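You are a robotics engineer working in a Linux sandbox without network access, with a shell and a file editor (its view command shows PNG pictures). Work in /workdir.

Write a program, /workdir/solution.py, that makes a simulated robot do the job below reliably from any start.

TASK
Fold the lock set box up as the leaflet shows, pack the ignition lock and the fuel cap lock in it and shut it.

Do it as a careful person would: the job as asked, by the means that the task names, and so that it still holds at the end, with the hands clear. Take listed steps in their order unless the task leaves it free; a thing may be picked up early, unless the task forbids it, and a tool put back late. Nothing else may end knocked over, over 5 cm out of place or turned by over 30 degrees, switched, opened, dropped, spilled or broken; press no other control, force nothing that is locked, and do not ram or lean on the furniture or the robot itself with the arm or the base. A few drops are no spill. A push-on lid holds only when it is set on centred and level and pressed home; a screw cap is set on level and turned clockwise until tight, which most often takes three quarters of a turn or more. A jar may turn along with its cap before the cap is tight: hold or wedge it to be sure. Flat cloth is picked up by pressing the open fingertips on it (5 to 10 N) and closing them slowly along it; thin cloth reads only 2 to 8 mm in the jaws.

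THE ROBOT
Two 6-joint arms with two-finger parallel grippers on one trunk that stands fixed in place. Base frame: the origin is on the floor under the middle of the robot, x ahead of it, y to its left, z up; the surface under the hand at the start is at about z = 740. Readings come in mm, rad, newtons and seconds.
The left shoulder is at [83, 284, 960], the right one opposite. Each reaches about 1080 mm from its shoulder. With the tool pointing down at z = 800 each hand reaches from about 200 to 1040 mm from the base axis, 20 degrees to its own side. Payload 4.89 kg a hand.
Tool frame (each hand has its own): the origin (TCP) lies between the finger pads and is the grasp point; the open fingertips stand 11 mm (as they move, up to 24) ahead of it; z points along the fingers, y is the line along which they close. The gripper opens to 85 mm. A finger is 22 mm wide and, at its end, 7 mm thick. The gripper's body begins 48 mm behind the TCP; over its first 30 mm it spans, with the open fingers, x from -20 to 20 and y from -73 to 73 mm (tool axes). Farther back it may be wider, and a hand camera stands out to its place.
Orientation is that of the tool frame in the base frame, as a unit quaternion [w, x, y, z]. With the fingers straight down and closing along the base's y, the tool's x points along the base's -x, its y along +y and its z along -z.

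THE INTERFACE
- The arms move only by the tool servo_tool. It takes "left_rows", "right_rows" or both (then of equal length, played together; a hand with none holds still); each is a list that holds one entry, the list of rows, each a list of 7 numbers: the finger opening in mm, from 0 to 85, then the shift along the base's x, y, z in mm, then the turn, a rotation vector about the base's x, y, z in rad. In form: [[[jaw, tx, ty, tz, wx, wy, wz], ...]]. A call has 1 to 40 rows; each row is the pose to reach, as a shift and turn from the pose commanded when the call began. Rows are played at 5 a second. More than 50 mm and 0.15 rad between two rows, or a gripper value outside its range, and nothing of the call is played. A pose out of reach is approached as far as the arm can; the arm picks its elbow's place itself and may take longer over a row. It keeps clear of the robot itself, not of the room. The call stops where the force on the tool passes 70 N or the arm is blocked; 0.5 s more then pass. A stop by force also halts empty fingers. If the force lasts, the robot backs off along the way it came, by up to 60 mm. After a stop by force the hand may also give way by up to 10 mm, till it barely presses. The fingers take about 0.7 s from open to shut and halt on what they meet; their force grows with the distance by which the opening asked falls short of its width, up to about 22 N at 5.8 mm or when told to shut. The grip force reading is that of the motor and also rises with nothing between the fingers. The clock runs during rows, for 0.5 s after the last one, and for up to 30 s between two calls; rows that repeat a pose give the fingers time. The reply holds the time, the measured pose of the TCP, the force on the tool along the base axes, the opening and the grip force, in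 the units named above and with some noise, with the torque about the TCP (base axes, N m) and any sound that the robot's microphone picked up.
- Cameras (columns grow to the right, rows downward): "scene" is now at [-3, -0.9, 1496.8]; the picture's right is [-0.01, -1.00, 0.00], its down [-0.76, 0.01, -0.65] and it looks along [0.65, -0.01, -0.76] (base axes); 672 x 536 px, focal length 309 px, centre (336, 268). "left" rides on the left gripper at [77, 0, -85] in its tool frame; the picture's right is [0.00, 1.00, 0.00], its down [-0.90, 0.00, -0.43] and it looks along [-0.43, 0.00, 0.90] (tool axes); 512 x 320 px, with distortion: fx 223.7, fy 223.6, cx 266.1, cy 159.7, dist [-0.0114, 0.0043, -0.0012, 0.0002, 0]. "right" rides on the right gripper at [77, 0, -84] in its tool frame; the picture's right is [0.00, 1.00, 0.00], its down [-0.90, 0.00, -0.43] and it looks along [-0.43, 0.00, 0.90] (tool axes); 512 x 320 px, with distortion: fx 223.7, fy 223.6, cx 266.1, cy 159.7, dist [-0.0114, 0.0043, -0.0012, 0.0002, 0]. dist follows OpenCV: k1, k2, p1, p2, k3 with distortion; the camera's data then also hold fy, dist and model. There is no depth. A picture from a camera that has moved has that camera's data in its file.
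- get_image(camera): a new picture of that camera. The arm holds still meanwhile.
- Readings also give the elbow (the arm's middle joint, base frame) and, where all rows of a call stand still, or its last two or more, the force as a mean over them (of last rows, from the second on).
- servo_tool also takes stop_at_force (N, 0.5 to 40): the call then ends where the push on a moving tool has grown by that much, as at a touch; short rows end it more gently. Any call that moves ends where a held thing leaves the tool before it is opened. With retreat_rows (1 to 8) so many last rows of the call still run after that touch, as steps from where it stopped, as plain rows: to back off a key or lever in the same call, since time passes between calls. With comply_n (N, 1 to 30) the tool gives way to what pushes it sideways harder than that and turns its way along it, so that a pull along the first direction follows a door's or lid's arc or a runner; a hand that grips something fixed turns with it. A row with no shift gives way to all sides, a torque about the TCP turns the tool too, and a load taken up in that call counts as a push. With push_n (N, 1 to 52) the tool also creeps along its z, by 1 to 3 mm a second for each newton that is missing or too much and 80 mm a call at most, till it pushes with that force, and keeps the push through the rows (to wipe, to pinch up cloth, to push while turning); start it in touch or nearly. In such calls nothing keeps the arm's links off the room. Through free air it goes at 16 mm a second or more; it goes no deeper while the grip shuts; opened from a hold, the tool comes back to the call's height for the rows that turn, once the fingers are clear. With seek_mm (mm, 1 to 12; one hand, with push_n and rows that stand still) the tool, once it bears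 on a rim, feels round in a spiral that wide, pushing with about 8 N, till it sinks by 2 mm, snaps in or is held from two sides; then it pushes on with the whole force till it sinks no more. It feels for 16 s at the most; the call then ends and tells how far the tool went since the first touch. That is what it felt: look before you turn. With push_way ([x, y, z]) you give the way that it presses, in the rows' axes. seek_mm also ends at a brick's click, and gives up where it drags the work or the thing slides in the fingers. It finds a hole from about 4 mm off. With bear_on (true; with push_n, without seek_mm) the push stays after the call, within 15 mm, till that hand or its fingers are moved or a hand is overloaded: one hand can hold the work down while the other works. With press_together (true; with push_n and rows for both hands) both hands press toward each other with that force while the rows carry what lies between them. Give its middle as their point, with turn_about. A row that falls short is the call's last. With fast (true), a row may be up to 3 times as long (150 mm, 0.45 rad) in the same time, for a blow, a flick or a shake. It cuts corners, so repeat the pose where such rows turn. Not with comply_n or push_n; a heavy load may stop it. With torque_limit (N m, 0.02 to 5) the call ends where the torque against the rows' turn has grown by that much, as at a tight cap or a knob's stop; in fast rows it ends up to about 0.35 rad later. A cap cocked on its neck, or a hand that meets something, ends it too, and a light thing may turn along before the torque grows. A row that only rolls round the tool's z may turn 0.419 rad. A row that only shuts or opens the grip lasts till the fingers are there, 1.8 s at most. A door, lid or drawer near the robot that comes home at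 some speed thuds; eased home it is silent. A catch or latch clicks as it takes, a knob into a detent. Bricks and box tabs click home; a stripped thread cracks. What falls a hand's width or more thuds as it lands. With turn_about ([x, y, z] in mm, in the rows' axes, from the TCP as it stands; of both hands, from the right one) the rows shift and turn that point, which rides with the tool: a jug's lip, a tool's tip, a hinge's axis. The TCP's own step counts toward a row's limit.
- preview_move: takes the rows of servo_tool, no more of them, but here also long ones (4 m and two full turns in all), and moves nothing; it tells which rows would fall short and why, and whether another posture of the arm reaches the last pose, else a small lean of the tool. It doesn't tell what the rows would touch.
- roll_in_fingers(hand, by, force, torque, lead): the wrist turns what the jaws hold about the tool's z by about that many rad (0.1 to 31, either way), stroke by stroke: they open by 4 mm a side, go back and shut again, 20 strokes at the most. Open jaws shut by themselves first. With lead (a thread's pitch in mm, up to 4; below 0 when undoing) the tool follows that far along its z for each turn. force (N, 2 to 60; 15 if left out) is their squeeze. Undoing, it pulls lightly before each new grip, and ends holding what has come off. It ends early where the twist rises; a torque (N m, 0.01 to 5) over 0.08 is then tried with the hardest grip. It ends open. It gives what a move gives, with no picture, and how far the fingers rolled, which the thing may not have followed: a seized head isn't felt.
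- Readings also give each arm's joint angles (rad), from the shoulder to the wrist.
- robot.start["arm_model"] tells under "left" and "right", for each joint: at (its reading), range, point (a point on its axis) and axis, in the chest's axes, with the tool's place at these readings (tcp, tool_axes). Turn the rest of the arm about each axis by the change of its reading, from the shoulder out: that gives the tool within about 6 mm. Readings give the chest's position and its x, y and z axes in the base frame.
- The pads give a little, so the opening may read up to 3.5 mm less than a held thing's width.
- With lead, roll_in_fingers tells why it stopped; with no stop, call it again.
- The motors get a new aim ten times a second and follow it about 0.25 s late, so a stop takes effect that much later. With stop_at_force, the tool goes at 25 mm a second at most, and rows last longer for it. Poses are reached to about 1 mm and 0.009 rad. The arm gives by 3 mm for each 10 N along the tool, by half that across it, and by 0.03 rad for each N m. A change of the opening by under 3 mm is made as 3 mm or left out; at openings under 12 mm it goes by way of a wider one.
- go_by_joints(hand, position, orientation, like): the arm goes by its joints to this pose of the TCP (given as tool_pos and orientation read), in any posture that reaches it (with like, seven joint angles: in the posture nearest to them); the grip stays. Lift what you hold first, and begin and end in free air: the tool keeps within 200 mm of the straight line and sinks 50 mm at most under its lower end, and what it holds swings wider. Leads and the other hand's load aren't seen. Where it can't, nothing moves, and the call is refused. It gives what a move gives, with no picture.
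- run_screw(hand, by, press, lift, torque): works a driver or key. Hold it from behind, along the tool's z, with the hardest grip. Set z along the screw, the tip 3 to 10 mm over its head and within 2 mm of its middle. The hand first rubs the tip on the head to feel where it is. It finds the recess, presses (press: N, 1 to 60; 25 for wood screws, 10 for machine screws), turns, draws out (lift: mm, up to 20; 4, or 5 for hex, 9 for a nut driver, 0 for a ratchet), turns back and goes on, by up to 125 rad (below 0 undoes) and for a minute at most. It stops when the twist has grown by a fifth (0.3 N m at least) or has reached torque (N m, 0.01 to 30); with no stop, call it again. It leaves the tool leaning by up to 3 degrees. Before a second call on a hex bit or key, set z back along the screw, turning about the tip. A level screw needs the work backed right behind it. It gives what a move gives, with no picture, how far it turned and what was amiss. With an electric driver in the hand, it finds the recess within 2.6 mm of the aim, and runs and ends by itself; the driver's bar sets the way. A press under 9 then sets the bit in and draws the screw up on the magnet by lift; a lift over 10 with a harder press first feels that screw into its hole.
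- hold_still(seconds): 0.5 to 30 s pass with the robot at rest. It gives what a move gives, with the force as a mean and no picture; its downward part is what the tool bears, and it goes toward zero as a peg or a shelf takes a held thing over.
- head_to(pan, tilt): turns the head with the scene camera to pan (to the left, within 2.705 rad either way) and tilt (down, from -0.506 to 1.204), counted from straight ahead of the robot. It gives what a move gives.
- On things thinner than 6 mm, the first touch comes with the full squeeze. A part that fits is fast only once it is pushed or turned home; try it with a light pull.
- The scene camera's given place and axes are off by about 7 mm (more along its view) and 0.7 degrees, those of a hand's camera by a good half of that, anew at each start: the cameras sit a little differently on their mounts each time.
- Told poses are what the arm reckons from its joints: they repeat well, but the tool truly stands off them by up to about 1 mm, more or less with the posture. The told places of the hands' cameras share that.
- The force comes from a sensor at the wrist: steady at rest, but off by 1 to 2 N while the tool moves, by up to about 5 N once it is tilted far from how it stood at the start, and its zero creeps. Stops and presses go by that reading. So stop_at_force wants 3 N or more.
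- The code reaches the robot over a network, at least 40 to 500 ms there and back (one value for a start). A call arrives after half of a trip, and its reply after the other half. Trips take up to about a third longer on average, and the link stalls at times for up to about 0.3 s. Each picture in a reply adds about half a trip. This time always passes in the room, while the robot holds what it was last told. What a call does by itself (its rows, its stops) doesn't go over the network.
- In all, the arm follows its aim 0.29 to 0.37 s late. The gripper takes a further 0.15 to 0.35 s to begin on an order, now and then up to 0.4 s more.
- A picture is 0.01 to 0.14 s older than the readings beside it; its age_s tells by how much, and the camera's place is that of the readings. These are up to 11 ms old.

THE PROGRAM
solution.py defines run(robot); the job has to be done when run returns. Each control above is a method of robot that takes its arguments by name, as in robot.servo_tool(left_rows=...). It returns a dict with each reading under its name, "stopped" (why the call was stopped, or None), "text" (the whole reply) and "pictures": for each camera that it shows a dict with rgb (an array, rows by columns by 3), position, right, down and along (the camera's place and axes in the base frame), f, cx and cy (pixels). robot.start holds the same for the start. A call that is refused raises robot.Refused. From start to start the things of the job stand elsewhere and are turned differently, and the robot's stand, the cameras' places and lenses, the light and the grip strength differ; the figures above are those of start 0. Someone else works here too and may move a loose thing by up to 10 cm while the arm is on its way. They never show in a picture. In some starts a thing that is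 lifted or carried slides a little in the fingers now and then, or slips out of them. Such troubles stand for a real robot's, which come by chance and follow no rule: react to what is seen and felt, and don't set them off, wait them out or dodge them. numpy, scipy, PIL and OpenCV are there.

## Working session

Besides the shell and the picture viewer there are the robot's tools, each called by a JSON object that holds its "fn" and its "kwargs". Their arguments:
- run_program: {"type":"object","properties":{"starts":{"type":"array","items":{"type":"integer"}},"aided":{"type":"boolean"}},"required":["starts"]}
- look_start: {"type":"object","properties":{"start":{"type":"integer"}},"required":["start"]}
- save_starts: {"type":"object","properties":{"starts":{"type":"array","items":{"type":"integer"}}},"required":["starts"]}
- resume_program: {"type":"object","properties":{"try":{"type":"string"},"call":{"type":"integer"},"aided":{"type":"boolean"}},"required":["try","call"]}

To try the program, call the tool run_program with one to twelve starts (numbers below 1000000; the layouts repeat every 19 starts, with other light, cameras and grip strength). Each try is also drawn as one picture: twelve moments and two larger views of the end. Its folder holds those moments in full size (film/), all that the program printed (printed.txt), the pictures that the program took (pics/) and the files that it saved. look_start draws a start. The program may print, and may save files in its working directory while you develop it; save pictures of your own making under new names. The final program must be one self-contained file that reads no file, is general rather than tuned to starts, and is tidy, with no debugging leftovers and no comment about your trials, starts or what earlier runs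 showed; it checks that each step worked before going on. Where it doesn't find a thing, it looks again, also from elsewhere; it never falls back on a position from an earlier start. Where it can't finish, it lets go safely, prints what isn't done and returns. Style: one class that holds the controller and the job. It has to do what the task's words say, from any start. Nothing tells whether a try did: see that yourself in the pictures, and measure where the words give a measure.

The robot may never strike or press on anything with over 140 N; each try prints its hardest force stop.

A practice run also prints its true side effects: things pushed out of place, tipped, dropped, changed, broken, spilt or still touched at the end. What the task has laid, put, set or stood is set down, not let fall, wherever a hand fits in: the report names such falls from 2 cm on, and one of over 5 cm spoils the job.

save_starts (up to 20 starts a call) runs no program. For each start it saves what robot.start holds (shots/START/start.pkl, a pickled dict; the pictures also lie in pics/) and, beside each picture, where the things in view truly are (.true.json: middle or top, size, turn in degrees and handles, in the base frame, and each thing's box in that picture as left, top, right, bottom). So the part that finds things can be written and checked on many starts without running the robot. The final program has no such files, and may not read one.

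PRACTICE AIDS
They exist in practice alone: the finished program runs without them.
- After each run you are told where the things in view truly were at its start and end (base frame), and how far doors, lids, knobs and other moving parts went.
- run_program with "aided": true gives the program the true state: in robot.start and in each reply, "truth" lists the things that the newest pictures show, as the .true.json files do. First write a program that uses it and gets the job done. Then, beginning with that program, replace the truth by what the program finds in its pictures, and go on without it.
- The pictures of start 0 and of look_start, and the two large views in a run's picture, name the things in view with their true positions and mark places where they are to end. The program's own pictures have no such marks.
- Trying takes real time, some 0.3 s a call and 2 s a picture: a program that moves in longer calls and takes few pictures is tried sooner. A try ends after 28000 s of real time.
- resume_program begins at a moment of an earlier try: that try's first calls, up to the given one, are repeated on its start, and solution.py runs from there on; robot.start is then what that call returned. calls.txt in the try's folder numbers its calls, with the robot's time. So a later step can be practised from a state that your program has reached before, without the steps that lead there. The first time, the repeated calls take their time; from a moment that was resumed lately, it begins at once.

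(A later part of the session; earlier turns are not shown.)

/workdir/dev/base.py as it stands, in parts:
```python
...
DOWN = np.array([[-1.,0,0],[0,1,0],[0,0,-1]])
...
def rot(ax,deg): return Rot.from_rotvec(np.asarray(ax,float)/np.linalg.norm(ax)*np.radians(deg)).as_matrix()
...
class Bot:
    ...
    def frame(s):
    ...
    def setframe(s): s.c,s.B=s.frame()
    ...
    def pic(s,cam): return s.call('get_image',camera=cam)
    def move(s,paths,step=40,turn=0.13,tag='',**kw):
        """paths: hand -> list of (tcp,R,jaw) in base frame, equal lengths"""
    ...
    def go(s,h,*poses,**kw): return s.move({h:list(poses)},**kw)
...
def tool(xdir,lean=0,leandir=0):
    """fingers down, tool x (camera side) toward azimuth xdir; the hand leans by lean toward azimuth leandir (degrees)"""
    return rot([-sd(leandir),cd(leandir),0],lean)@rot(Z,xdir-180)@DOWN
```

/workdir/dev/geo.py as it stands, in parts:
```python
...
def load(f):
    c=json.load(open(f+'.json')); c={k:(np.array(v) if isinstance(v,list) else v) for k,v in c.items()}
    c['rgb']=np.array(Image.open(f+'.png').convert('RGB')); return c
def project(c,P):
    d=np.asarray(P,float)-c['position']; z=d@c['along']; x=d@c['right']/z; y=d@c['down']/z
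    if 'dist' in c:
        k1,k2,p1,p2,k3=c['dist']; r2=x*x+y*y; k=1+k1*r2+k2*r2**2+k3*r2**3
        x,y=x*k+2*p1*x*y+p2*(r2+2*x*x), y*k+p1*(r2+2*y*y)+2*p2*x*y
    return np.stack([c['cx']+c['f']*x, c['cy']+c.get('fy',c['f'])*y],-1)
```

{"fn": "resume_program", "kwargs": {"try": "017_start0", "call": 104, "aided": true}}

```text
start 0: the program ran to its end; ended at 516 s after 96 calls; force stops 0; side effects: none; picture: runs/026_start0/film.png
truly, at the start (base frame, mm): lock set box middle [642.0, 36.0, 741.0], turned -38.0 degrees; ignition lock middle [626.0, -381.0, 757.0], turned 118.0 degrees; lock set box inside top [643.0, 37.0, 743.0], turned -38.0 degrees; fuel cap lock middle [712.0, 395.0, 756.0], turned 177.0 degrees; lock set box inner wall middle [550.0, -80.0, 741.0], turned to 0.0 degrees (shut 90.0, open 0.0); lock set box wall top middle [567.0, -59.0, 741.0], turned to -0.0 degrees (shut 90.0, open 0.0); lock set box front wall middle [584.0, -37.0, 741.0], turned to -0.0 degrees (shut 90.0, open 0.0); lock set box right front ear middle [674.0, -110.0, 741.0], turned to -0.0 degrees (shut 90.0, open 0.0); lock set box left front ear middle [493.0, 33.0, 741.0], turned to -0.0 degrees (shut 90.0, open 0.0); lock set box right side middle [733.0, -36.0, 741.0], turned to 0.0 degrees (shut 90.0, open 0.0); lock set box left side middle [551.0, 108.0, 741.0], turned to 0.0 degrees (shut 90.0, open 0.0); lock set box left lid wing middle [674.0, 245.0, 741.0], turned to 0.0 degrees (shut 90.0, open 0.0); lock set box lid flap middle [807.0, 243.0, 741.0], turned to 0.0 degrees (shut 90.0, open 0.0); lock set box back wall middle [700.0, 109.0, 741.0], turned to -0.0 degrees (shut 90.0, open 0.0); lock set box left back ear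 middle [609.0, 180.0, 741.0], turned to 0.0 degrees (shut 90.0, open 0.0); lock set box lid middle [755.0, 178.0, 741.0], turned to -0.0 degrees (shut 90.0, open 0.0)
truly, at the end (base frame, mm): lock set box inside top [614.0, -48.0, 743.0], turned 0.0 degrees; lock set box wall top middle [614.0, -116.0, 789.0], turned to 92.2 degrees (shut 90.0, open 0.0); lock set box front wall middle [614.0, -119.0, 766.0], turned to 89.4 degrees (shut 90.0, open 0.0); lock set box inner wall middle [614.0, -112.0, 766.0], turned to 86.9 degrees (shut 90.0, open 0.0); lock set box lid flap middle [614.0, -107.0, 763.0], turned to 84.3 degrees (shut 90.0, open 0.0); lock set box left front ear middle [552.0, -116.0, 766.0], turned to 89.6 degrees (shut 90.0, open 0.0); lock set box lid middle [614.0, -43.0, 786.0], turned to 95.4 degrees (shut 90.0, open 0.0); lock set box left lid wing middle [528.0, -45.0, 768.0], turned to 93.6 degrees (shut 90.0, open 0.0); lock set box back wall middle [614.0, 21.0, 766.0], turned to 87.6 degrees (shut 90.0, open 0.0); lock set box left side middle [523.0, -50.0, 766.0], turned to 90.0 degrees (shut 90.0, open 0.0); lock set box right side middle [706.0, -49.0, 766.0], turned to 89.8 degrees (shut 90.0, open 0.0); lock set box left back ear middle [549.0, 16.0, 765.0], turned to 89.4 degrees (shut 90.0, open 0.0); leaflet middle [1015.0, 70.0, 873.0], turned -94.0 degrees
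truly, parts that move: lock set box inner wall turns from 90 (shut) to 0 (open) degrees: 0 at the start, 0 to 86.9 on the way, 86.9 at the end; lock set box wall top turns from 90 (shut) to 0 (open) degrees: -0 at the start, -0 to 92.7 on the way, 92.2 at the end; lock set box front wall turns from 90 (shut) to 0 (open) degrees: -0 at the start, -0 to 89.4 on the way, 89.4 at the end; lock set box right front ear turns from 90 (shut) to 0 (open) degrees: -0 at the start, -0 to -0 on the way, -0 at the end; lock set box left front ear turns from 90 (shut) to 0 (open) degrees: -0 at the start, -0 to 89.6 on the way, 89.6 at the end; lock set box right side turns from 90 (shut) to 0 (open) degrees: 0 at the start, 0 to 89.8 on the way, 89.8 at the end; lock set box left side turns from 90 (shut) to 0 (open) degrees: 0 at the start, 0 to 90.7 on the way, 90 at the end; lock set box left lid wing turns from 90 (shut) to 0 (open) degrees: 0 at the start, 0 to 157.2 on the way, 93.6 at the end
```

```bash
cd /workdir && ./lg B lid | sed -E 's/ (Lb|Rb)=-?[0-9]+//g; s/ w0//g' | tail -32
```

```text
60  L[ -0.6 260.2 159.5] F[0.4 0.8 1.3] F[  -0.3 -260.3  159.9] F[0.5 1.1 0.3] box(0,0,0,t0) Lw=94 Fl=52 Rw=94
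61  L[ -0.3 259.8 159.6] F[0.6 0.4 1.1] F[-91.9 -35.6  59.9] F[-1.4  2.1  0.2] box(0,0,0,t0) Lw=94 Fl=52 Rw=94
62 hold L[ -0.3 259.8 160. ] F[0.4 0.2 1. ] F[-91.2 -35.6  53. ] F[-5.4  2.1 26.5] box(0,0,0,t0) Lw=94 Fl=52 Rw=94
63  L[ -0.6 259.7  19.7] F[ 0.1 -0.6 -0.7] w28 F[-90.7 -35.6  53. ] F[-4.   1.1 26.5] box(0,-0,0,t0) Lw=94 Fl=52 Rw=94
64 grip L[ -0.8 258.8  18.8] F[-0.3 -0.1 -0.5] w3 F[-90.7 -35.6  53. ] F[-3.6  2.6 26.4] box(0,-0,0,t0) Lw=94 Fl=51 Rw=94
65 lift L[ -1.  149.6 174. ] F[ 0.6 -0.1 -1.1] w3 F[-90.7 -35.5  52.9] F[-4.2  2.9 26.4] box(1,0,-0,t0) B=52 Lw=94 Lid=10 Fl=48 Rw=94
66  L[ -0.4 149.  174. ] F[1.1 0.8 0.9] w3 F[-90.6 -35.7  52.8] F[-3.4  2.7 26.4] box(1,-0,0,t0) B=52 Lw=94 Lid=10 Fl=49 Rw=94
67 back L[ -0.1 228.9 105.3] F[ 0.2 -1.4 -0.1] w3 F[-90.5 -35.8  52.8] F[-2.9  2.7 26.3] box(1,-0,0,t0) B=27 Lw=94 Lid=2 Fl=51 Rw=94
68 open L[  0.1 229.3 106. ] F[ 0.1 -0.1  0.6] w36 F[-90.5 -35.8  52.8] F[-2.8  2.4 26.3] box(1,-0,0,t0) B=22 Lw=94 Fl=51 Rw=94
69  L[  0.1 237.9 153.8] F[ 0.2 -0.3  0.2] w36 F[-90.4 -35.9  52.8] F[-2.8  2.3 26.4] box(1,-0,0,t0) B=22 Lw=94 Fl=51 Rw=94
70  L[ -0.3 280.1  40.4] F[-0.5 -0.6  0. ] F[-90.3 -35.9  52.8] F[-2.3  2.4 25.9] box(1,-0,0,t0) B=22 Lw=94 Fl=51 Rw=94
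71  L[ -0.2 227.2  19.9] F[-0.4 -0.8 -0.4] F[-90.3 -36.   52.8] F[-2.3  2.9 26. ] box(1,-0,0,t0) B=22 Lw=94 Fl=51 Rw=94
72 up L[ -0.1  80.1 154.3] F[-0.7  1.2  1.7] F[-90.5 -36.   52.8] F[-3.   1.8 26.3] box(1,-0,0,t0) B=84 Lw=94 Lid=9 Fl=51 Rw=94
73 over L[ -0.1   4.2 128.1] F[-0.3  1.7  1.6] F[-90.4 -36.   52.8] F[-2.7  1.7 26.5] box(1,-1,-0,t0) B=90 Lw=94 Lid=44 Fl=51 Rw=94
74  L[  0.2   3.9 127.3] F[0.2 1.5 1.5] F[ -30.9 -260.1   90. ] F[-1.5  2.1 -0.3] box(1,-1,-0,t0) B=90 Lw=94 Lid=44 Fl=51 Rw=94
76 turn L[  1.    2.8 117.4] F[-0.8  0.2  2.2] F[ -30.8 -260.1   89.9] F[-1.2  1.7 -0.3] box(1,-1,0,t0) B=90 Lw=94 Lid=45 Fl=51 Rw=94
77 down L[  1.2 -17.1  89.6] F[-0.3  0.2  2.3] F[ -30.8 -260.1   89.9] F[-1.3  1.6  0.1] box(1,-1,0,t0) B=90 Lw=94 Lid=65 Fl=51 Rw=94
78  L[  1.2 -16.8  89.4] F[-0.4  0.7  1.5] F[  -0.1 -109.6   78.5] F[-0.3  1.2 -0.3] box(1,-1,0,t0) B=90 Lw=94 Lid=65 Fl=51 Rw=94
79 tuck L[  1.1 -15.8  90.6] F[-1.   3.8  3.7] F[ -0.4 -91.   77.6] F[-0.6 -3.2 -0.2] box(1,-1,0,t0) B=90 Lw=94 Lid=65 Fl=56 Rw=94
80 tuck L[  1.1 -14.4  92.6] F[-2.5  8.3  9.1] F[ -0.  -82.7  72.4] F[-0.7 -7.1 -0.1] box(1,-1,0,t0) B=90 Lw=94 Lid=63 Fl=73 Rw=94
81 tuck L[  1.2 -14.5  94.6] F[-3.1  9.1 12.9] F[ -0.1 -71.9  67.4] F[ 0.8 -6.7 -3.7] box(1,-1,0,t0) B=90 Lw=94 Lid=61 Fl=93 Rw=94
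82 tuck L[  1.1 -16.   90. ] F[-0.5  3.7  2.7] F[  0.3 -62.9  68.3] F[-0.9 -2.1 -0.3] box(1,-2,0,t0) B=90 Lw=94 Lid=65 Fl=108 Rw=94
84 both L[  0.8 -18.5  85.6] F[-0.8  3.7  2.9] F[ -0.3 -63.3  62.5] F[-1.  -2.3 -0.6] box(1,-1,0,t0) B=90 Lw=94 Lid=68 Fl=108 Rw=94
85 both L[  0.9 -20.5  80.5] F[-0.8  2.8  3.3] F[ -0.1 -65.3  59.5] F[-0.6 -1.5 -0.3] box(1,-1,0,t0) B=90 Lw=94 Lid=71 Fl=106 Rw=94
86 both L[  1.2 -21.6  76. ] F[-0.7  3.1  4. ] F[ -0.7 -66.5  59.5] F[ 0.1 -2.2 -0.2] box(1,-1,0,t0) B=89 Lw=94 Lid=75 Fl=104 Rw=94
87 both L[  1.3 -22.4  72.1] F[-0.7  3.1  3.3] F[ -0.4 -68.   59.1] F[-0.5 -2.1 -1. ] box(1,-1,0,t0) B=88 Lw=94 Lid=79 Fl=95 Rw=94
88 away L[  0.8 -22.9  71.1] F[-0.2  1.7  1.9] F[  -0.5 -129.6   64.5] F[-0.5  1.8 -0.3] box(1,-1,0,t0) B=88 Lw=94 Lid=80 Fl=94 Rw=94
89 home L[  1.1 -26.1  46.6] F[-1.2 -0.2  5.7] F[  -0.3 -130.    64.6] F[-0.6  1.9 -0.4] box(1,-1,0,t0) B=88 Lw=94 Lid=95 Fl=84 Rw=94
90  L[  1.2 -26.1  46.5] F[-1.2 -0.2  5.8] F[  -0.3 -130.    64.5] F[-0.5  2.  -0.1] box(1,-2,0,t0) B=88 Lw=94 Lid=95 Fl=84 Rw=94
91  L[  0.1 -25.9  63.6] F[-0.6 -0.2 -0.2] F[  -0.3 -130.    64.5] F[-0.5  2.1 -0.1] box(1,-2,0,t0) B=88 Lw=94 Lid=95 Fl=84 Rw=94
92  L[  0.4 -25.9 143.7] F[-0.5  0.   0.4] F[  -0.2 -130.    64.5] F[-0.6  2.1 -0.3] box(1,-2,0,t0) B=88 Lw=94 Lid=95 Fl=84 Rw=94
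93  L[  0.4 -25.9 143.6] F[-0.3 -0.   0.2] F[  -0.2 -130.    64.5] F[-0.5  1.9 -0.1] box(1,-2,0,t0) B=88 Lw=94 Lid=95 Fl=84 Rw=94
```

```bash
cd /workdir && cat dev/geo.py dev/mont.py; python - <<'E'
import json,glob,pickle,numpy as np
for i in range(19):
    T={}
    for f in glob.glob(f'shots/{i}/pics/*.true.json'):
        for t in json.load(open(f))['things']: T[t['name']]=t
    s=pickle.load(open(f'shots/{i}/start.pkl','rb'))
    g=lambda n:(str([int(x) for x in T[n]['centre'][:2]])+f"{T[n].get('yaw',0):5.0f}") if n in T else '-'
    print(i,g('lock set box'),T.get('lock set box',{}).get('foot_top_z'),'ign',g('ignition lock'),'cap',g('fuel cap lock'),'leaf',g('leaflet'),[n for n in T if not n.startswith('lock set') and 'lock' not in n and n!='leaflet'],np.round(s['left_tool_pos']).astype(int),np.round(s['right_tool_pos']).astype(int),s['head pan, tilt'])
E
```

```text
import numpy as np, json, cv2
from PIL import Image
def load(f):
    c=json.load(open(f+'.json')); c={k:(np.array(v) if isinstance(v,list) else v) for k,v in c.items()}
    c['rgb']=np.array(Image.open(f+'.png').convert('RGB')); return c
def project(c,P):
    d=np.asarray(P,float)-c['position']; z=d@c['along']; x=d@c['right']/z; y=d@c['down']/z
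    if 'dist' in c:
        k1,k2,p1,p2,k3=c['dist']; r2=x*x+y*y; k=1+k1*r2+k2*r2**2+k3*r2**3
        x,y=x*k+2*p1*x*y+p2*(r2+2*x*x), y*k+p1*(r2+2*y*y)+2*p2*x*y
    return np.stack([c['cx']+c['f']*x, c['cy']+c.get('fy',c['f'])*y],-1)
import sys
from PIL import Image, ImageDraw
def mont(files,out,cols=2,scale=1.5,crop=None):
    ims=[Image.open(f).convert('RGB') for f in files]
    if crop: ims=[i.crop(crop) for i in ims]
    w=int(max(i.width for i in ims)*scale);h=int(max(i.height for i in ims)*scale)
    W=Image.new('RGB',(w*cols,h*((len(ims)+cols-1)//cols)))
    for j,(f,i) in enumerate(zip(files,ims)):
        i=i.resize((int(i.width*scale),int(i.height*scale)),Image.LANCZOS)
        ImageDraw.Draw(i).text((4,4),f.split('/')[-1],fill=(255,0,0))
        W.paste(i,((j%cols)*w,(j//cols)*h))
    W.save(out)
if __name__=='__main__':
    mont(sys.argv[4:],sys.argv[1],int(sys.argv[2]),float(sys.argv[3]))
0 [642, 36]  -38 [740.0, 743.0] ign [626, -381]  118 cap [712, 395]  177 leaf - [] [ 682  390 1078] [ 538 -155  995] [-0.01, 0.86]
1 [601, -63] -109 [740.0, 743.0] ign [723, -364] -163 cap [694, 106]   -8 leaf - [] [ 627  137 1069] [ 596 -411 1043] [-0.117, 0.878]
2 [700, -41]   20 [740.0, 743.0] ign [820, -387] -136 cap [705, 270]  114 leaf - [] [622 276 986] [ 563 -290 1070] [-0.049, 0.81]
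3 [649, 43]  104 [740.0, 743.0] ign [607, -321]   24 cap [855, 232] -100 leaf - [] [394 618 994] [ 533 -170 1053] [-0.014, 0.838]
4 [634, 33] -155 [740.0, 743.0] ign [613, -323] -116 cap [769, 421] -151 leaf - [] [ 605  295 1060] [ 541 -146 1011] [-0.012, 0.85]
5 [702, 6]   27 [740.0, 743.0] ign [724, -413]   21 cap [917, 188] -107 leaf - [] [ 545  254 1038] [ 655 -360 1082] [-0.173, 0.805]
6 [723, 126]  171 [740.0, 743.0] ign [542, -135]   62 cap [822, 399]   33 leaf - [] [ 612  376 1012] [ 536 -161 1006] [0.29, 0.792]
7 [797, 0]  -20 [740.0, 743.0] ign [836, -291]  -60 cap [777, 355] -130 leaf - [] [610 296 999] [ 566 -287 1004] [0.016, 0.771]
8 [775, 15] -146 [740.0, 743.0] ign [678, -375]  -91 cap [919, 251]  143 leaf - [] [ 682  325 1010] [ 676 -243 1062] [-0.068, 0.766]
9 [712, -3] -124 [740.0, 743.0] ign [821, -410]   44 cap [859, 348]  -99 leaf - [] [698 259 986] [ 553 -306 1050] [-0.021, 0.803]
10 [705, -118]  148 [740.0, 743.0] ign [736, -415]  -36 cap [779, 209]   71 leaf - [] [ 531  180 1059] [ 629 -379 1010] [-0.171, 0.803]
11 [788, 115]  159 [740.0, 743.0] ign [897, -140]   26 cap [658, 448]   36 leaf - [] [ 691  354 1018] [ 623 -115  990] [0.258, 0.869]
12 [650, -9]  -35 [740.0, 743.0] ign [658, -342]  -42 cap [565, 228]  -18 leaf - [] [ 590  176 1054] [ 556 -292 1019] [-0.265, 0.88]
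13 [788, -20]  134 [740.0, 743.0] ign [646, -370]  -46 cap [718, 238] -120 leaf - [] [ 703  283 1017] [ 573 -249 1060] [-0.166, 0.826]
14 [763, 45]    9 [740.0, 743.0] ign [590, -308]   62 cap [820, 360] -113 leaf - [] [573 254 997] [ 531 -179 1009] [-0.009, 0.819]
15 [725, -208]   15 [740.0, 743.0] ign [570, -396]  -73 cap [746, 198] -143 leaf - [] [ 553   96 1057] [ 625 -369  999] [-0.08, 0.864]
16 [583, 45]  -17 [740.0, 743.0] ign [663, -308]   78 cap [541, 347] -167 leaf - [] [ 520  207 1070] [ 574 -180 1021] [0.089, 0.925]
17 [728, -39] -137 [740.0, 743.0] ign [964, -363] -179 cap [812, 322] -117 leaf - [] [ 647  192 1013] [ 616 -269 1046] [-0.016, 0.768]
18 [680, 32]  157 [740.0, 743.0] ign [635, -294] -173 cap [589, 468] -130 leaf - [] [ 612  352 1027] [ 545 -130  996] [0.101, 0.833]
```

```bash
cd /workdir && cat > dev/ortho_all.py <<'E'
import sys; sys.path.insert(0,'dev')
from geo import *
def ortho(c,res=3.5,x0=330,x1=1180,y0=-720,y1=720,z=741):
    xs=np.arange(x1,x0,-res); ys=np.arange(y1,y0,-res)
    P=np.stack(np.broadcast_arrays(xs[:,None],ys[None,:],z),-1)
    uv=project(c,P).astype(np.float32)
    im=cv2.remap(c['rgb'],uv[...,0],uv[...,1],cv2.INTER_LINEAR)
    for x in range(400,1200,100): cv2.putText(im,str(x),(0,int((x1-x)/res)+3),0,.3,(255,255,0)); cv2.line(im,(22,int((x1-x)/res)),(30,int((x1-x)/res)),(255,255,0))
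    for y in range(-600,700,200): cv2.putText(im,str(y),(int((y1-y)/res)-8,im.shape[0]-2),0,.3,(255,255,0))
    return im
ims=[]
for i in range(19):
    im=ortho(load(f'shots/{i}/pics/000_scene')); cv2.putText(im,str(i),(35,20),0,.7,(255,0,0),2); ims.append(im)
ims.append(ims[0]*0)
Image.fromarray(np.vstack([np.hstack(ims[i:i+4]) for i in range(0,20,4)])).save('v/a.png')
E
python dev/ortho_all.py
```

```text
(no output)
```

View /workdir/v/a.png

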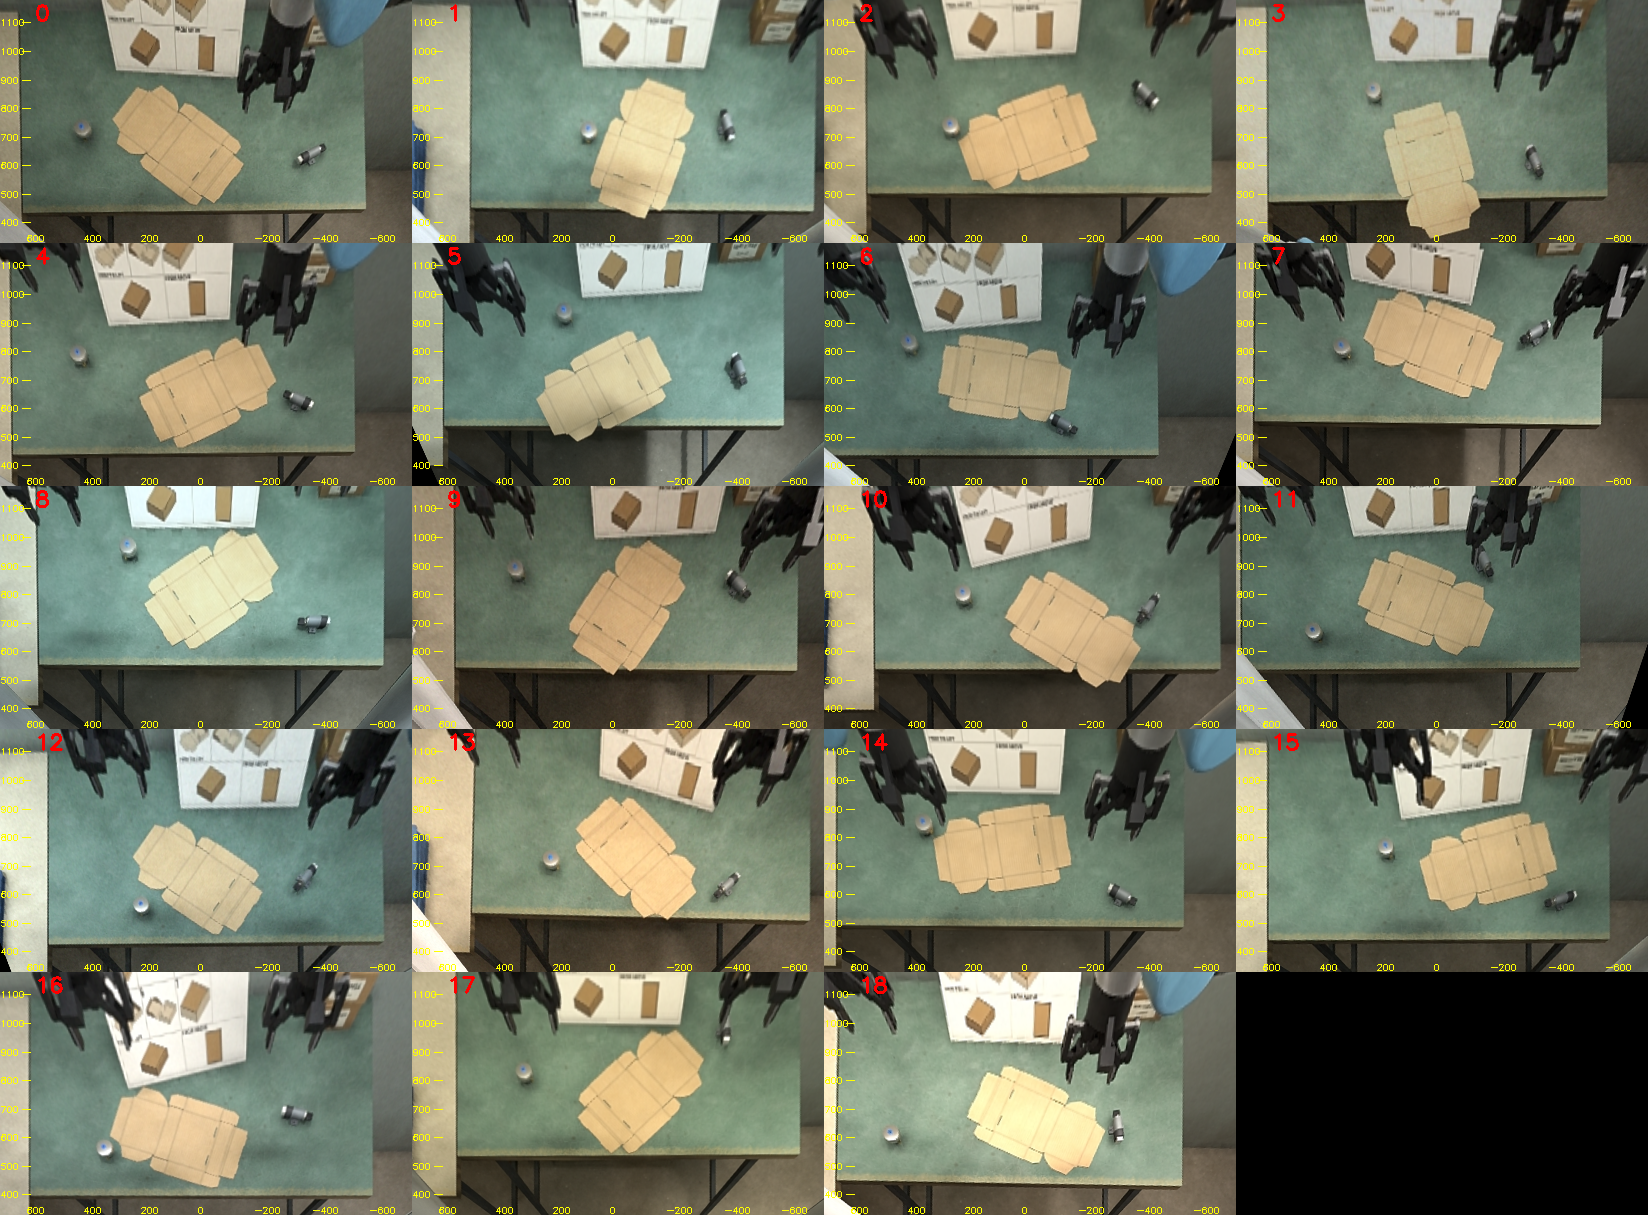

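```bash
cd /workdir && cat > dev/exp.py <<'E'

def run(robot):
    b=Bot(robot); b.setframe(); mid=b.c+b.B@np.array([0,55,0.])
    def away(h): s=1 if h=='left' else -1; return (np.array([480,s*500,1120.]),DOWN,85)
    b.move({h:[away(h)] for h in ('left','right')}); b.pic('scene')
    for h,s in (('left',1),('right',-1)):
        for az,lean,dy,dist in ((180,0,90,340),(180+s*60,15,-20,300),(180-s*60,15,40,300)):
            R=tool(az,lean,az+180); al=R@np.array([-.43,0,.9]); 
            aim=mid+np.array([0,s*dy,0])+rot(Z,az-180)@np.array([45,0,0])
            p=aim-al*dist/-al[2]-R@np.array([77,0,-85.])
            b.go(h,(p,R,85)); b.pic(h)
        b.go(h,away(h))
    b.pic('scene'); b.c=np.zeros(3); b.B=np.eye(3); c,B=b.frame(); json.dump([list(c),B.tolist(),b.m],open('truth.json','w'))
E
cat dev/base.py dev/ops.py dev/exp.py > solution.py
```

```text
(no output)
```

{"fn": "save_starts", "kwargs": {"starts": [19,20,38,1000,1001,500003]}}

```text
shots/19: start.pkl, pics/000_scene.true.json, pics/000_right.true.json, pics/000_left.true.json
shots/20: start.pkl, pics/000_scene.true.json, pics/000_right.true.json, pics/000_left.true.json
shots/38: start.pkl, pics/000_scene.true.json, pics/000_right.true.json, pics/000_left.true.json
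shots/1000: start.pkl, pics/000_scene.true.json, pics/000_right.true.json, pics/000_left.true.json
shots/1001: start.pkl, pics/000_scene.true.json, pics/000_right.true.json, pics/000_left.true.json
shots/500003: start.pkl, pics/000_scene.true.json, pics/000_right.true.json, pics/000_left.true.json
```

{"fn": "run_program", "kwargs": {"starts": [3,8,16,18], "aided": true}}

```text
start 3: the program ran to its end; ended at 33 s after 17 calls; force stops 0; side effects: none; picture: runs/028_start3/film.png
truly, at the start (base frame, mm): lock set box middle [649.0, 43.0, 741.0], turned 104.0 degrees; ignition lock middle [607.0, -321.0, 757.0], turned 24.0 degrees; lock set box inside top [647.0, 43.0, 743.0], turned 104.0 degrees; fuel cap lock middle [855.0, 232.0, 756.0], turned -100.0 degrees; lock set box left lid wing middle [497.0, -104.0, 741.0], turned to 0.0 degrees (shut 90.0, open 0.0); lock set box left back ear middle [588.0, -92.0, 741.0], turned to 0.0 degrees (shut 90.0, open 0.0); lock set box left side middle [678.0, -69.0, 741.0], turned to -0.0 degrees (shut 90.0, open 0.0); lock set box lid middle [473.0, -2.0, 741.0], turned to -0.0 degrees (shut 90.0, open 0.0); lock set box back wall middle [559.0, 20.0, 741.0], turned to 0.0 degrees (shut 90.0, open 0.0); lock set box lid flap middle [392.0, -23.0, 741.0], turned to -0.0 degrees (shut 90.0, open 0.0); lock set box left front ear middle [770.0, -45.0, 741.0], turned to -0.0 degrees (shut 90.0, open 0.0); lock set box right lid wing middle [444.0, 99.0, 741.0], turned to 0.0 degrees (shut 90.0, open 0.0); lock set box right back ear middle [530.0, 132.0, 741.0], turned to 0.0 degrees (shut 90.0, open 0.0); lock set box front wall middle [739.0, 66.0, 741.0], turned to -0.0 degrees (shut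 90.0, open 0.0)
truly, at the end (base frame, mm): lock set box middle [649.0, 43.0, 741.0], turned 104.0 degrees; ignition lock middle [607.0, -321.0, 757.0], turned 24.0 degrees; lock set box inside top [647.0, 43.0, 743.0], turned 104.0 degrees; fuel cap lock middle [855.0, 232.0, 756.0], turned -100.0 degrees
truly, parts that move: lock set box left lid wing turns from 90 (shut) to 0 (open) degrees: 0 at the start, 0 to 0 on the way, 0 at the end; lock set box left back ear turns from 90 (shut) to 0 (open) degrees: 0 at the start, 0 to 0 on the way, 0 at the end; lock set box left side turns from 90 (shut) to 0 (open) degrees: -0 at the start, -0 to -0 on the way, -0 at the end; lock set box lid turns from 90 (shut) to 0 (open) degrees: -0 at the start, -0 to -0 on the way, -0 at the end; lock set box back wall turns from 90 (shut) to 0 (open) degrees: 0 at the start, 0 to 0 on the way, 0 at the end; lock set box lid flap turns from 90 (shut) to 0 (open) degrees: -0 at the start, -0 to -0 on the way, -0 at the end; lock set box left front ear turns from 90 (shut) to 0 (open) degrees: -0 at the start, -0 to -0 on the way, -0 at the end; lock set box right lid wing turns from 90 (shut) to 0 (open) degrees: 0 at the start, 0 to 0 on the way, 0 at the end

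start 8: the program ran to its end; ended at 32 s after 17 calls; force stops 0; side effects: none; picture: runs/028_start8/film.png
truly, at the start (base frame, mm): lock set box middle [775.0, 15.0, 741.0], turned -146.0 degrees; ignition lock middle [678.0, -375.0, 757.0], turned -91.0 degrees; lock set box inside top [776.0, 13.0, 743.0], turned -146.0 degrees; fuel cap lock middle [919.0, 251.0, 756.0], turned 143.0 degrees; lock set box inner wall middle [692.0, 137.0, 741.0], turned to 0.0 degrees (shut 90.0, open 0.0); lock set box wall top middle [707.0, 115.0, 741.0], turned to -0.0 degrees (shut 90.0, open 0.0); lock set box right lid wing middle [790.0, -197.0, 741.0], turned to 0.0 degrees (shut 90.0, open 0.0); lock set box left front ear middle [817.0, 158.0, 741.0], turned to -0.0 degrees (shut 90.0, open 0.0); lock set box right back ear middle [731.0, -127.0, 741.0], turned to 0.0 degrees (shut 90.0, open 0.0); lock set box front wall middle [722.0, 92.0, 741.0], turned to -0.0 degrees (shut 90.0, open 0.0); lock set box right side middle [679.0, -50.0, 741.0], turned to 0.0 degrees (shut 90.0, open 0.0); lock set box lid middle [876.0, -136.0, 741.0], turned to -0.0 degrees (shut 90.0, open 0.0); lock set box back wall middle [827.0, -63.0, 741.0], turned to -0.0 degrees (shut 90.0, open 0.0); lock set box right front ear middle [626.0, 29.0, 741.0], turned to -0.0 degrees (shut 90.0, open 0.0); lock set box lid flap middle [922.0, -205.0, 741.0], turned to 0.0 degrees (shut 90.0, open 0.0); lock set box left side middle [871.0, 79.0, 741.0], turned to 0.0 degrees (shut 90.0, open 0.0)
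truly, at the end (base frame, mm): lock set box middle [775.0, 15.0, 741.0], turned -146.0 degrees; ignition lock middle [678.0, -375.0, 757.0], turned -91.0 degrees; lock set box inside top [776.0, 13.0, 743.0], turned -146.0 degrees; fuel cap lock middle [919.0, 251.0, 756.0], turned 143.0 degrees
truly, parts that move: lock set box inner wall turns from 90 (shut) to 0 (open) degrees: 0 at the start, 0 to 0 on the way, 0 at the end; lock set box wall top turns from 90 (shut) to 0 (open) degrees: -0 at the start, -0 to -0 on the way, -0 at the end; lock set box right lid wing turns from 90 (shut) to 0 (open) degrees: 0 at the start, 0 to 0 on the way, 0 at the end; lock set box left front ear turns from 90 (shut) to 0 (open) degrees: -0 at the start, -0 to -0 on the way, -0 at the end; lock set box right back ear turns from 90 (shut) to 0 (open) degrees: 0 at the start, 0 to 0 on the way, 0 at the end; lock set box front wall turns from 90 (shut) to 0 (open) degrees: -0 at the start, -0 to -0 on the way, -0 at the end; lock set box right side turns from 90 (shut) to 0 (open) degrees: 0 at the start, 0 to 0 on the way, 0 at the end; lock set box lid turns from 90 (shut) to 0 (open) degrees: -0 at the start, -0 to -0 on the way, -0 at the end

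start 16: the program ran to its end; ended at 31 s after 17 calls; force stops 0; side effects: none; picture: runs/028_start16/film.png
truly, at the start (base frame, mm): lock set box middle [583.0, 45.0, 741.0], turned -17.0 degrees; ignition lock middle [663.0, -308.0, 757.0], turned 78.0 degrees; lock set box inside top [584.0, 47.0, 743.0], turned -17.0 degrees; fuel cap lock middle [541.0, 347.0, 756.0], turned -167.0 degrees; lock set box inner wall middle [539.0, -96.0, 741.0], turned to 0.0 degrees (shut 90.0, open 0.0); lock set box wall top middle [547.0, -70.0, 741.0], turned to -0.0 degrees (shut 90.0, open 0.0); lock set box right front ear middle [665.0, -80.0, 741.0], turned to -0.0 degrees (shut 90.0, open 0.0); lock set box front wall middle [556.0, -44.0, 741.0], turned to -0.0 degrees (shut 90.0, open 0.0); lock set box left back ear middle [501.0, 168.0, 741.0], turned to 0.0 degrees (shut 90.0, open 0.0); lock set box left lid wing middle [538.0, 252.0, 741.0], turned to 0.0 degrees (shut 90.0, open 0.0); lock set box back wall middle [611.0, 134.0, 741.0], turned to -0.0 degrees (shut 90.0, open 0.0); lock set box lid middle [637.0, 218.0, 741.0], turned to -0.0 degrees (shut 90.0, open 0.0); lock set box left front ear middle [445.0, -11.0, 741.0], turned to -0.0 degrees (shut 90.0, open 0.0); lock set box left side middle [473.0, 80.0, 741.0], turned to 0.0 degrees (shut 90.0, open 0.0); lock set box right side middle [694.0, 11.0, 741.0], turned to 0.0 degrees (shut 90.0, open 0.0); lock set box lid flap middle [662.0, 298.0, 741.0], turned to 0.0 degrees (shut 90.0, open 0.0)
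truly, at the end (base frame, mm): lock set box middle [583.0, 45.0, 741.0], turned -17.0 degrees; ignition lock middle [663.0, -308.0, 757.0], turned 78.0 degrees; lock set box inside top [584.0, 47.0, 743.0], turned -17.0 degrees; fuel cap lock middle [541.0, 347.0, 756.0], turned -167.0 degrees
truly, parts that move: lock set box inner wall turns from 90 (shut) to 0 (open) degrees: 0 at the start, 0 to 0 on the way, 0 at the end; lock set box wall top turns from 90 (shut) to 0 (open) degrees: -0 at the start, -0 to -0 on the way, -0 at the end; lock set box right front ear turns from 90 (shut) to 0 (open) degrees: -0 at the start, -0 to -0 on the way, -0 at the end; lock set box front wall turns from 90 (shut) to 0 (open) degrees: -0 at the start, -0 to -0 on the way, -0 at the end; lock set box left back ear turns from 90 (shut) to 0 (open) degrees: 0 at the start, 0 to 0 on the way, 0 at the end; lock set box left lid wing turns from 90 (shut) to 0 (open) degrees: 0 at the start, 0 to 0 on the way, 0 at the end; lock set box back wall turns from 90 (shut) to 0 (open) degrees: -0 at the start, -0 to -0 on the way, -0 at the end; lock set box lid turns from 90 (shut) to 0 (open) degrees: -0 at the start, -0 to -0 on the way, -0 at the end

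start 18: the program ran to its end; ended at 33 s after 17 calls; force stops 0; side effects: none; picture: runs/028_start18/film.png
truly, at the start (base frame, mm): lock set box middle [680.0, 32.0, 741.0], turned 157.0 degrees; ignition lock middle [635.0, -294.0, 757.0], turned -173.0 degrees; lock set box inside top [680.0, 30.0, 743.0], turned 157.0 degrees; fuel cap lock middle [589.0, 468.0, 756.0], turned -130.0 degrees; lock set box right lid wing middle [511.0, -95.0, 741.0], turned to 0.0 degrees (shut 90.0, open 0.0); lock set box lid middle [608.0, -134.0, 741.0], turned to -0.0 degrees (shut 90.0, open 0.0); lock set box lid flap middle [575.0, -211.0, 741.0], turned to 0.0 degrees (shut 90.0, open 0.0); lock set box right back ear middle [538.0, -7.0, 741.0], turned to 0.0 degrees (shut 90.0, open 0.0); lock set box back wall middle [643.0, -54.0, 741.0], turned to -0.0 degrees (shut 90.0, open 0.0); lock set box left lid wing middle [704.0, -179.0, 741.0], turned to 0.0 degrees (shut 90.0, open 0.0); lock set box left back ear middle [750.0, -99.0, 741.0], turned to 0.0 degrees (shut 90.0, open 0.0); lock set box right side middle [574.0, 78.0, 741.0], turned to 0.0 degrees (shut 90.0, open 0.0); lock set box right front ear middle [612.0, 165.0, 741.0], turned to -0.0 degrees (shut 90.0, open 0.0); lock set box inner wall middle [739.0, 167.0, 741.0], turned to 0.0 degrees (shut 90.0, open 0.0); lock set box left side middle [787.0, -14.0, 741.0], turned to 0.0 degrees (shut 90.0, open 0.0); lock set box wall top middle [728.0, 143.0, 741.0], turned to -0.0 degrees (shut 90.0, open 0.0)
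truly, at the end (base frame, mm): lock set box middle [680.0, 32.0, 741.0], turned 157.0 degrees; ignition lock middle [635.0, -294.0, 757.0], turned -173.0 degrees; lock set box inside top [680.0, 30.0, 743.0], turned 157.0 degrees; fuel cap lock middle [589.0, 468.0, 756.0], turned -130.0 degrees
truly, parts that move: lock set box right lid wing turns from 90 (shut) to 0 (open) degrees: 0 at the start, 0 to 0 on the way, 0 at the end; lock set box lid turns from 90 (shut) to 0 (open) degrees: -0 at the start, -0 to -0 on the way, -0 at the end; lock set box lid flap turns from 90 (shut) to 0 (open) degrees: 0 at the start, 0 to 0 on the way, 0 at the end; lock set box right back ear turns from 90 (shut) to 0 (open) degrees: 0 at the start, 0 to 0 on the way, 0 at the end; lock set box back wall turns from 90 (shut) to 0 (open) degrees: -0 at the start, -0 to -0 on the way, -0 at the end; lock set box left lid wing turns from 90 (shut) to 0 (open) degrees: 0 at the start, 0 to 0 on the way, 0 at the end; lock set box left back ear turns from 90 (shut) to 0 (open) degrees: 0 at the start, 0 to 0 on the way, 0 at the end; lock set box right side turns from 90 (shut) to 0 (open) degrees: 0 at the start, 0 to 0 on the way, 0 at the end
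```

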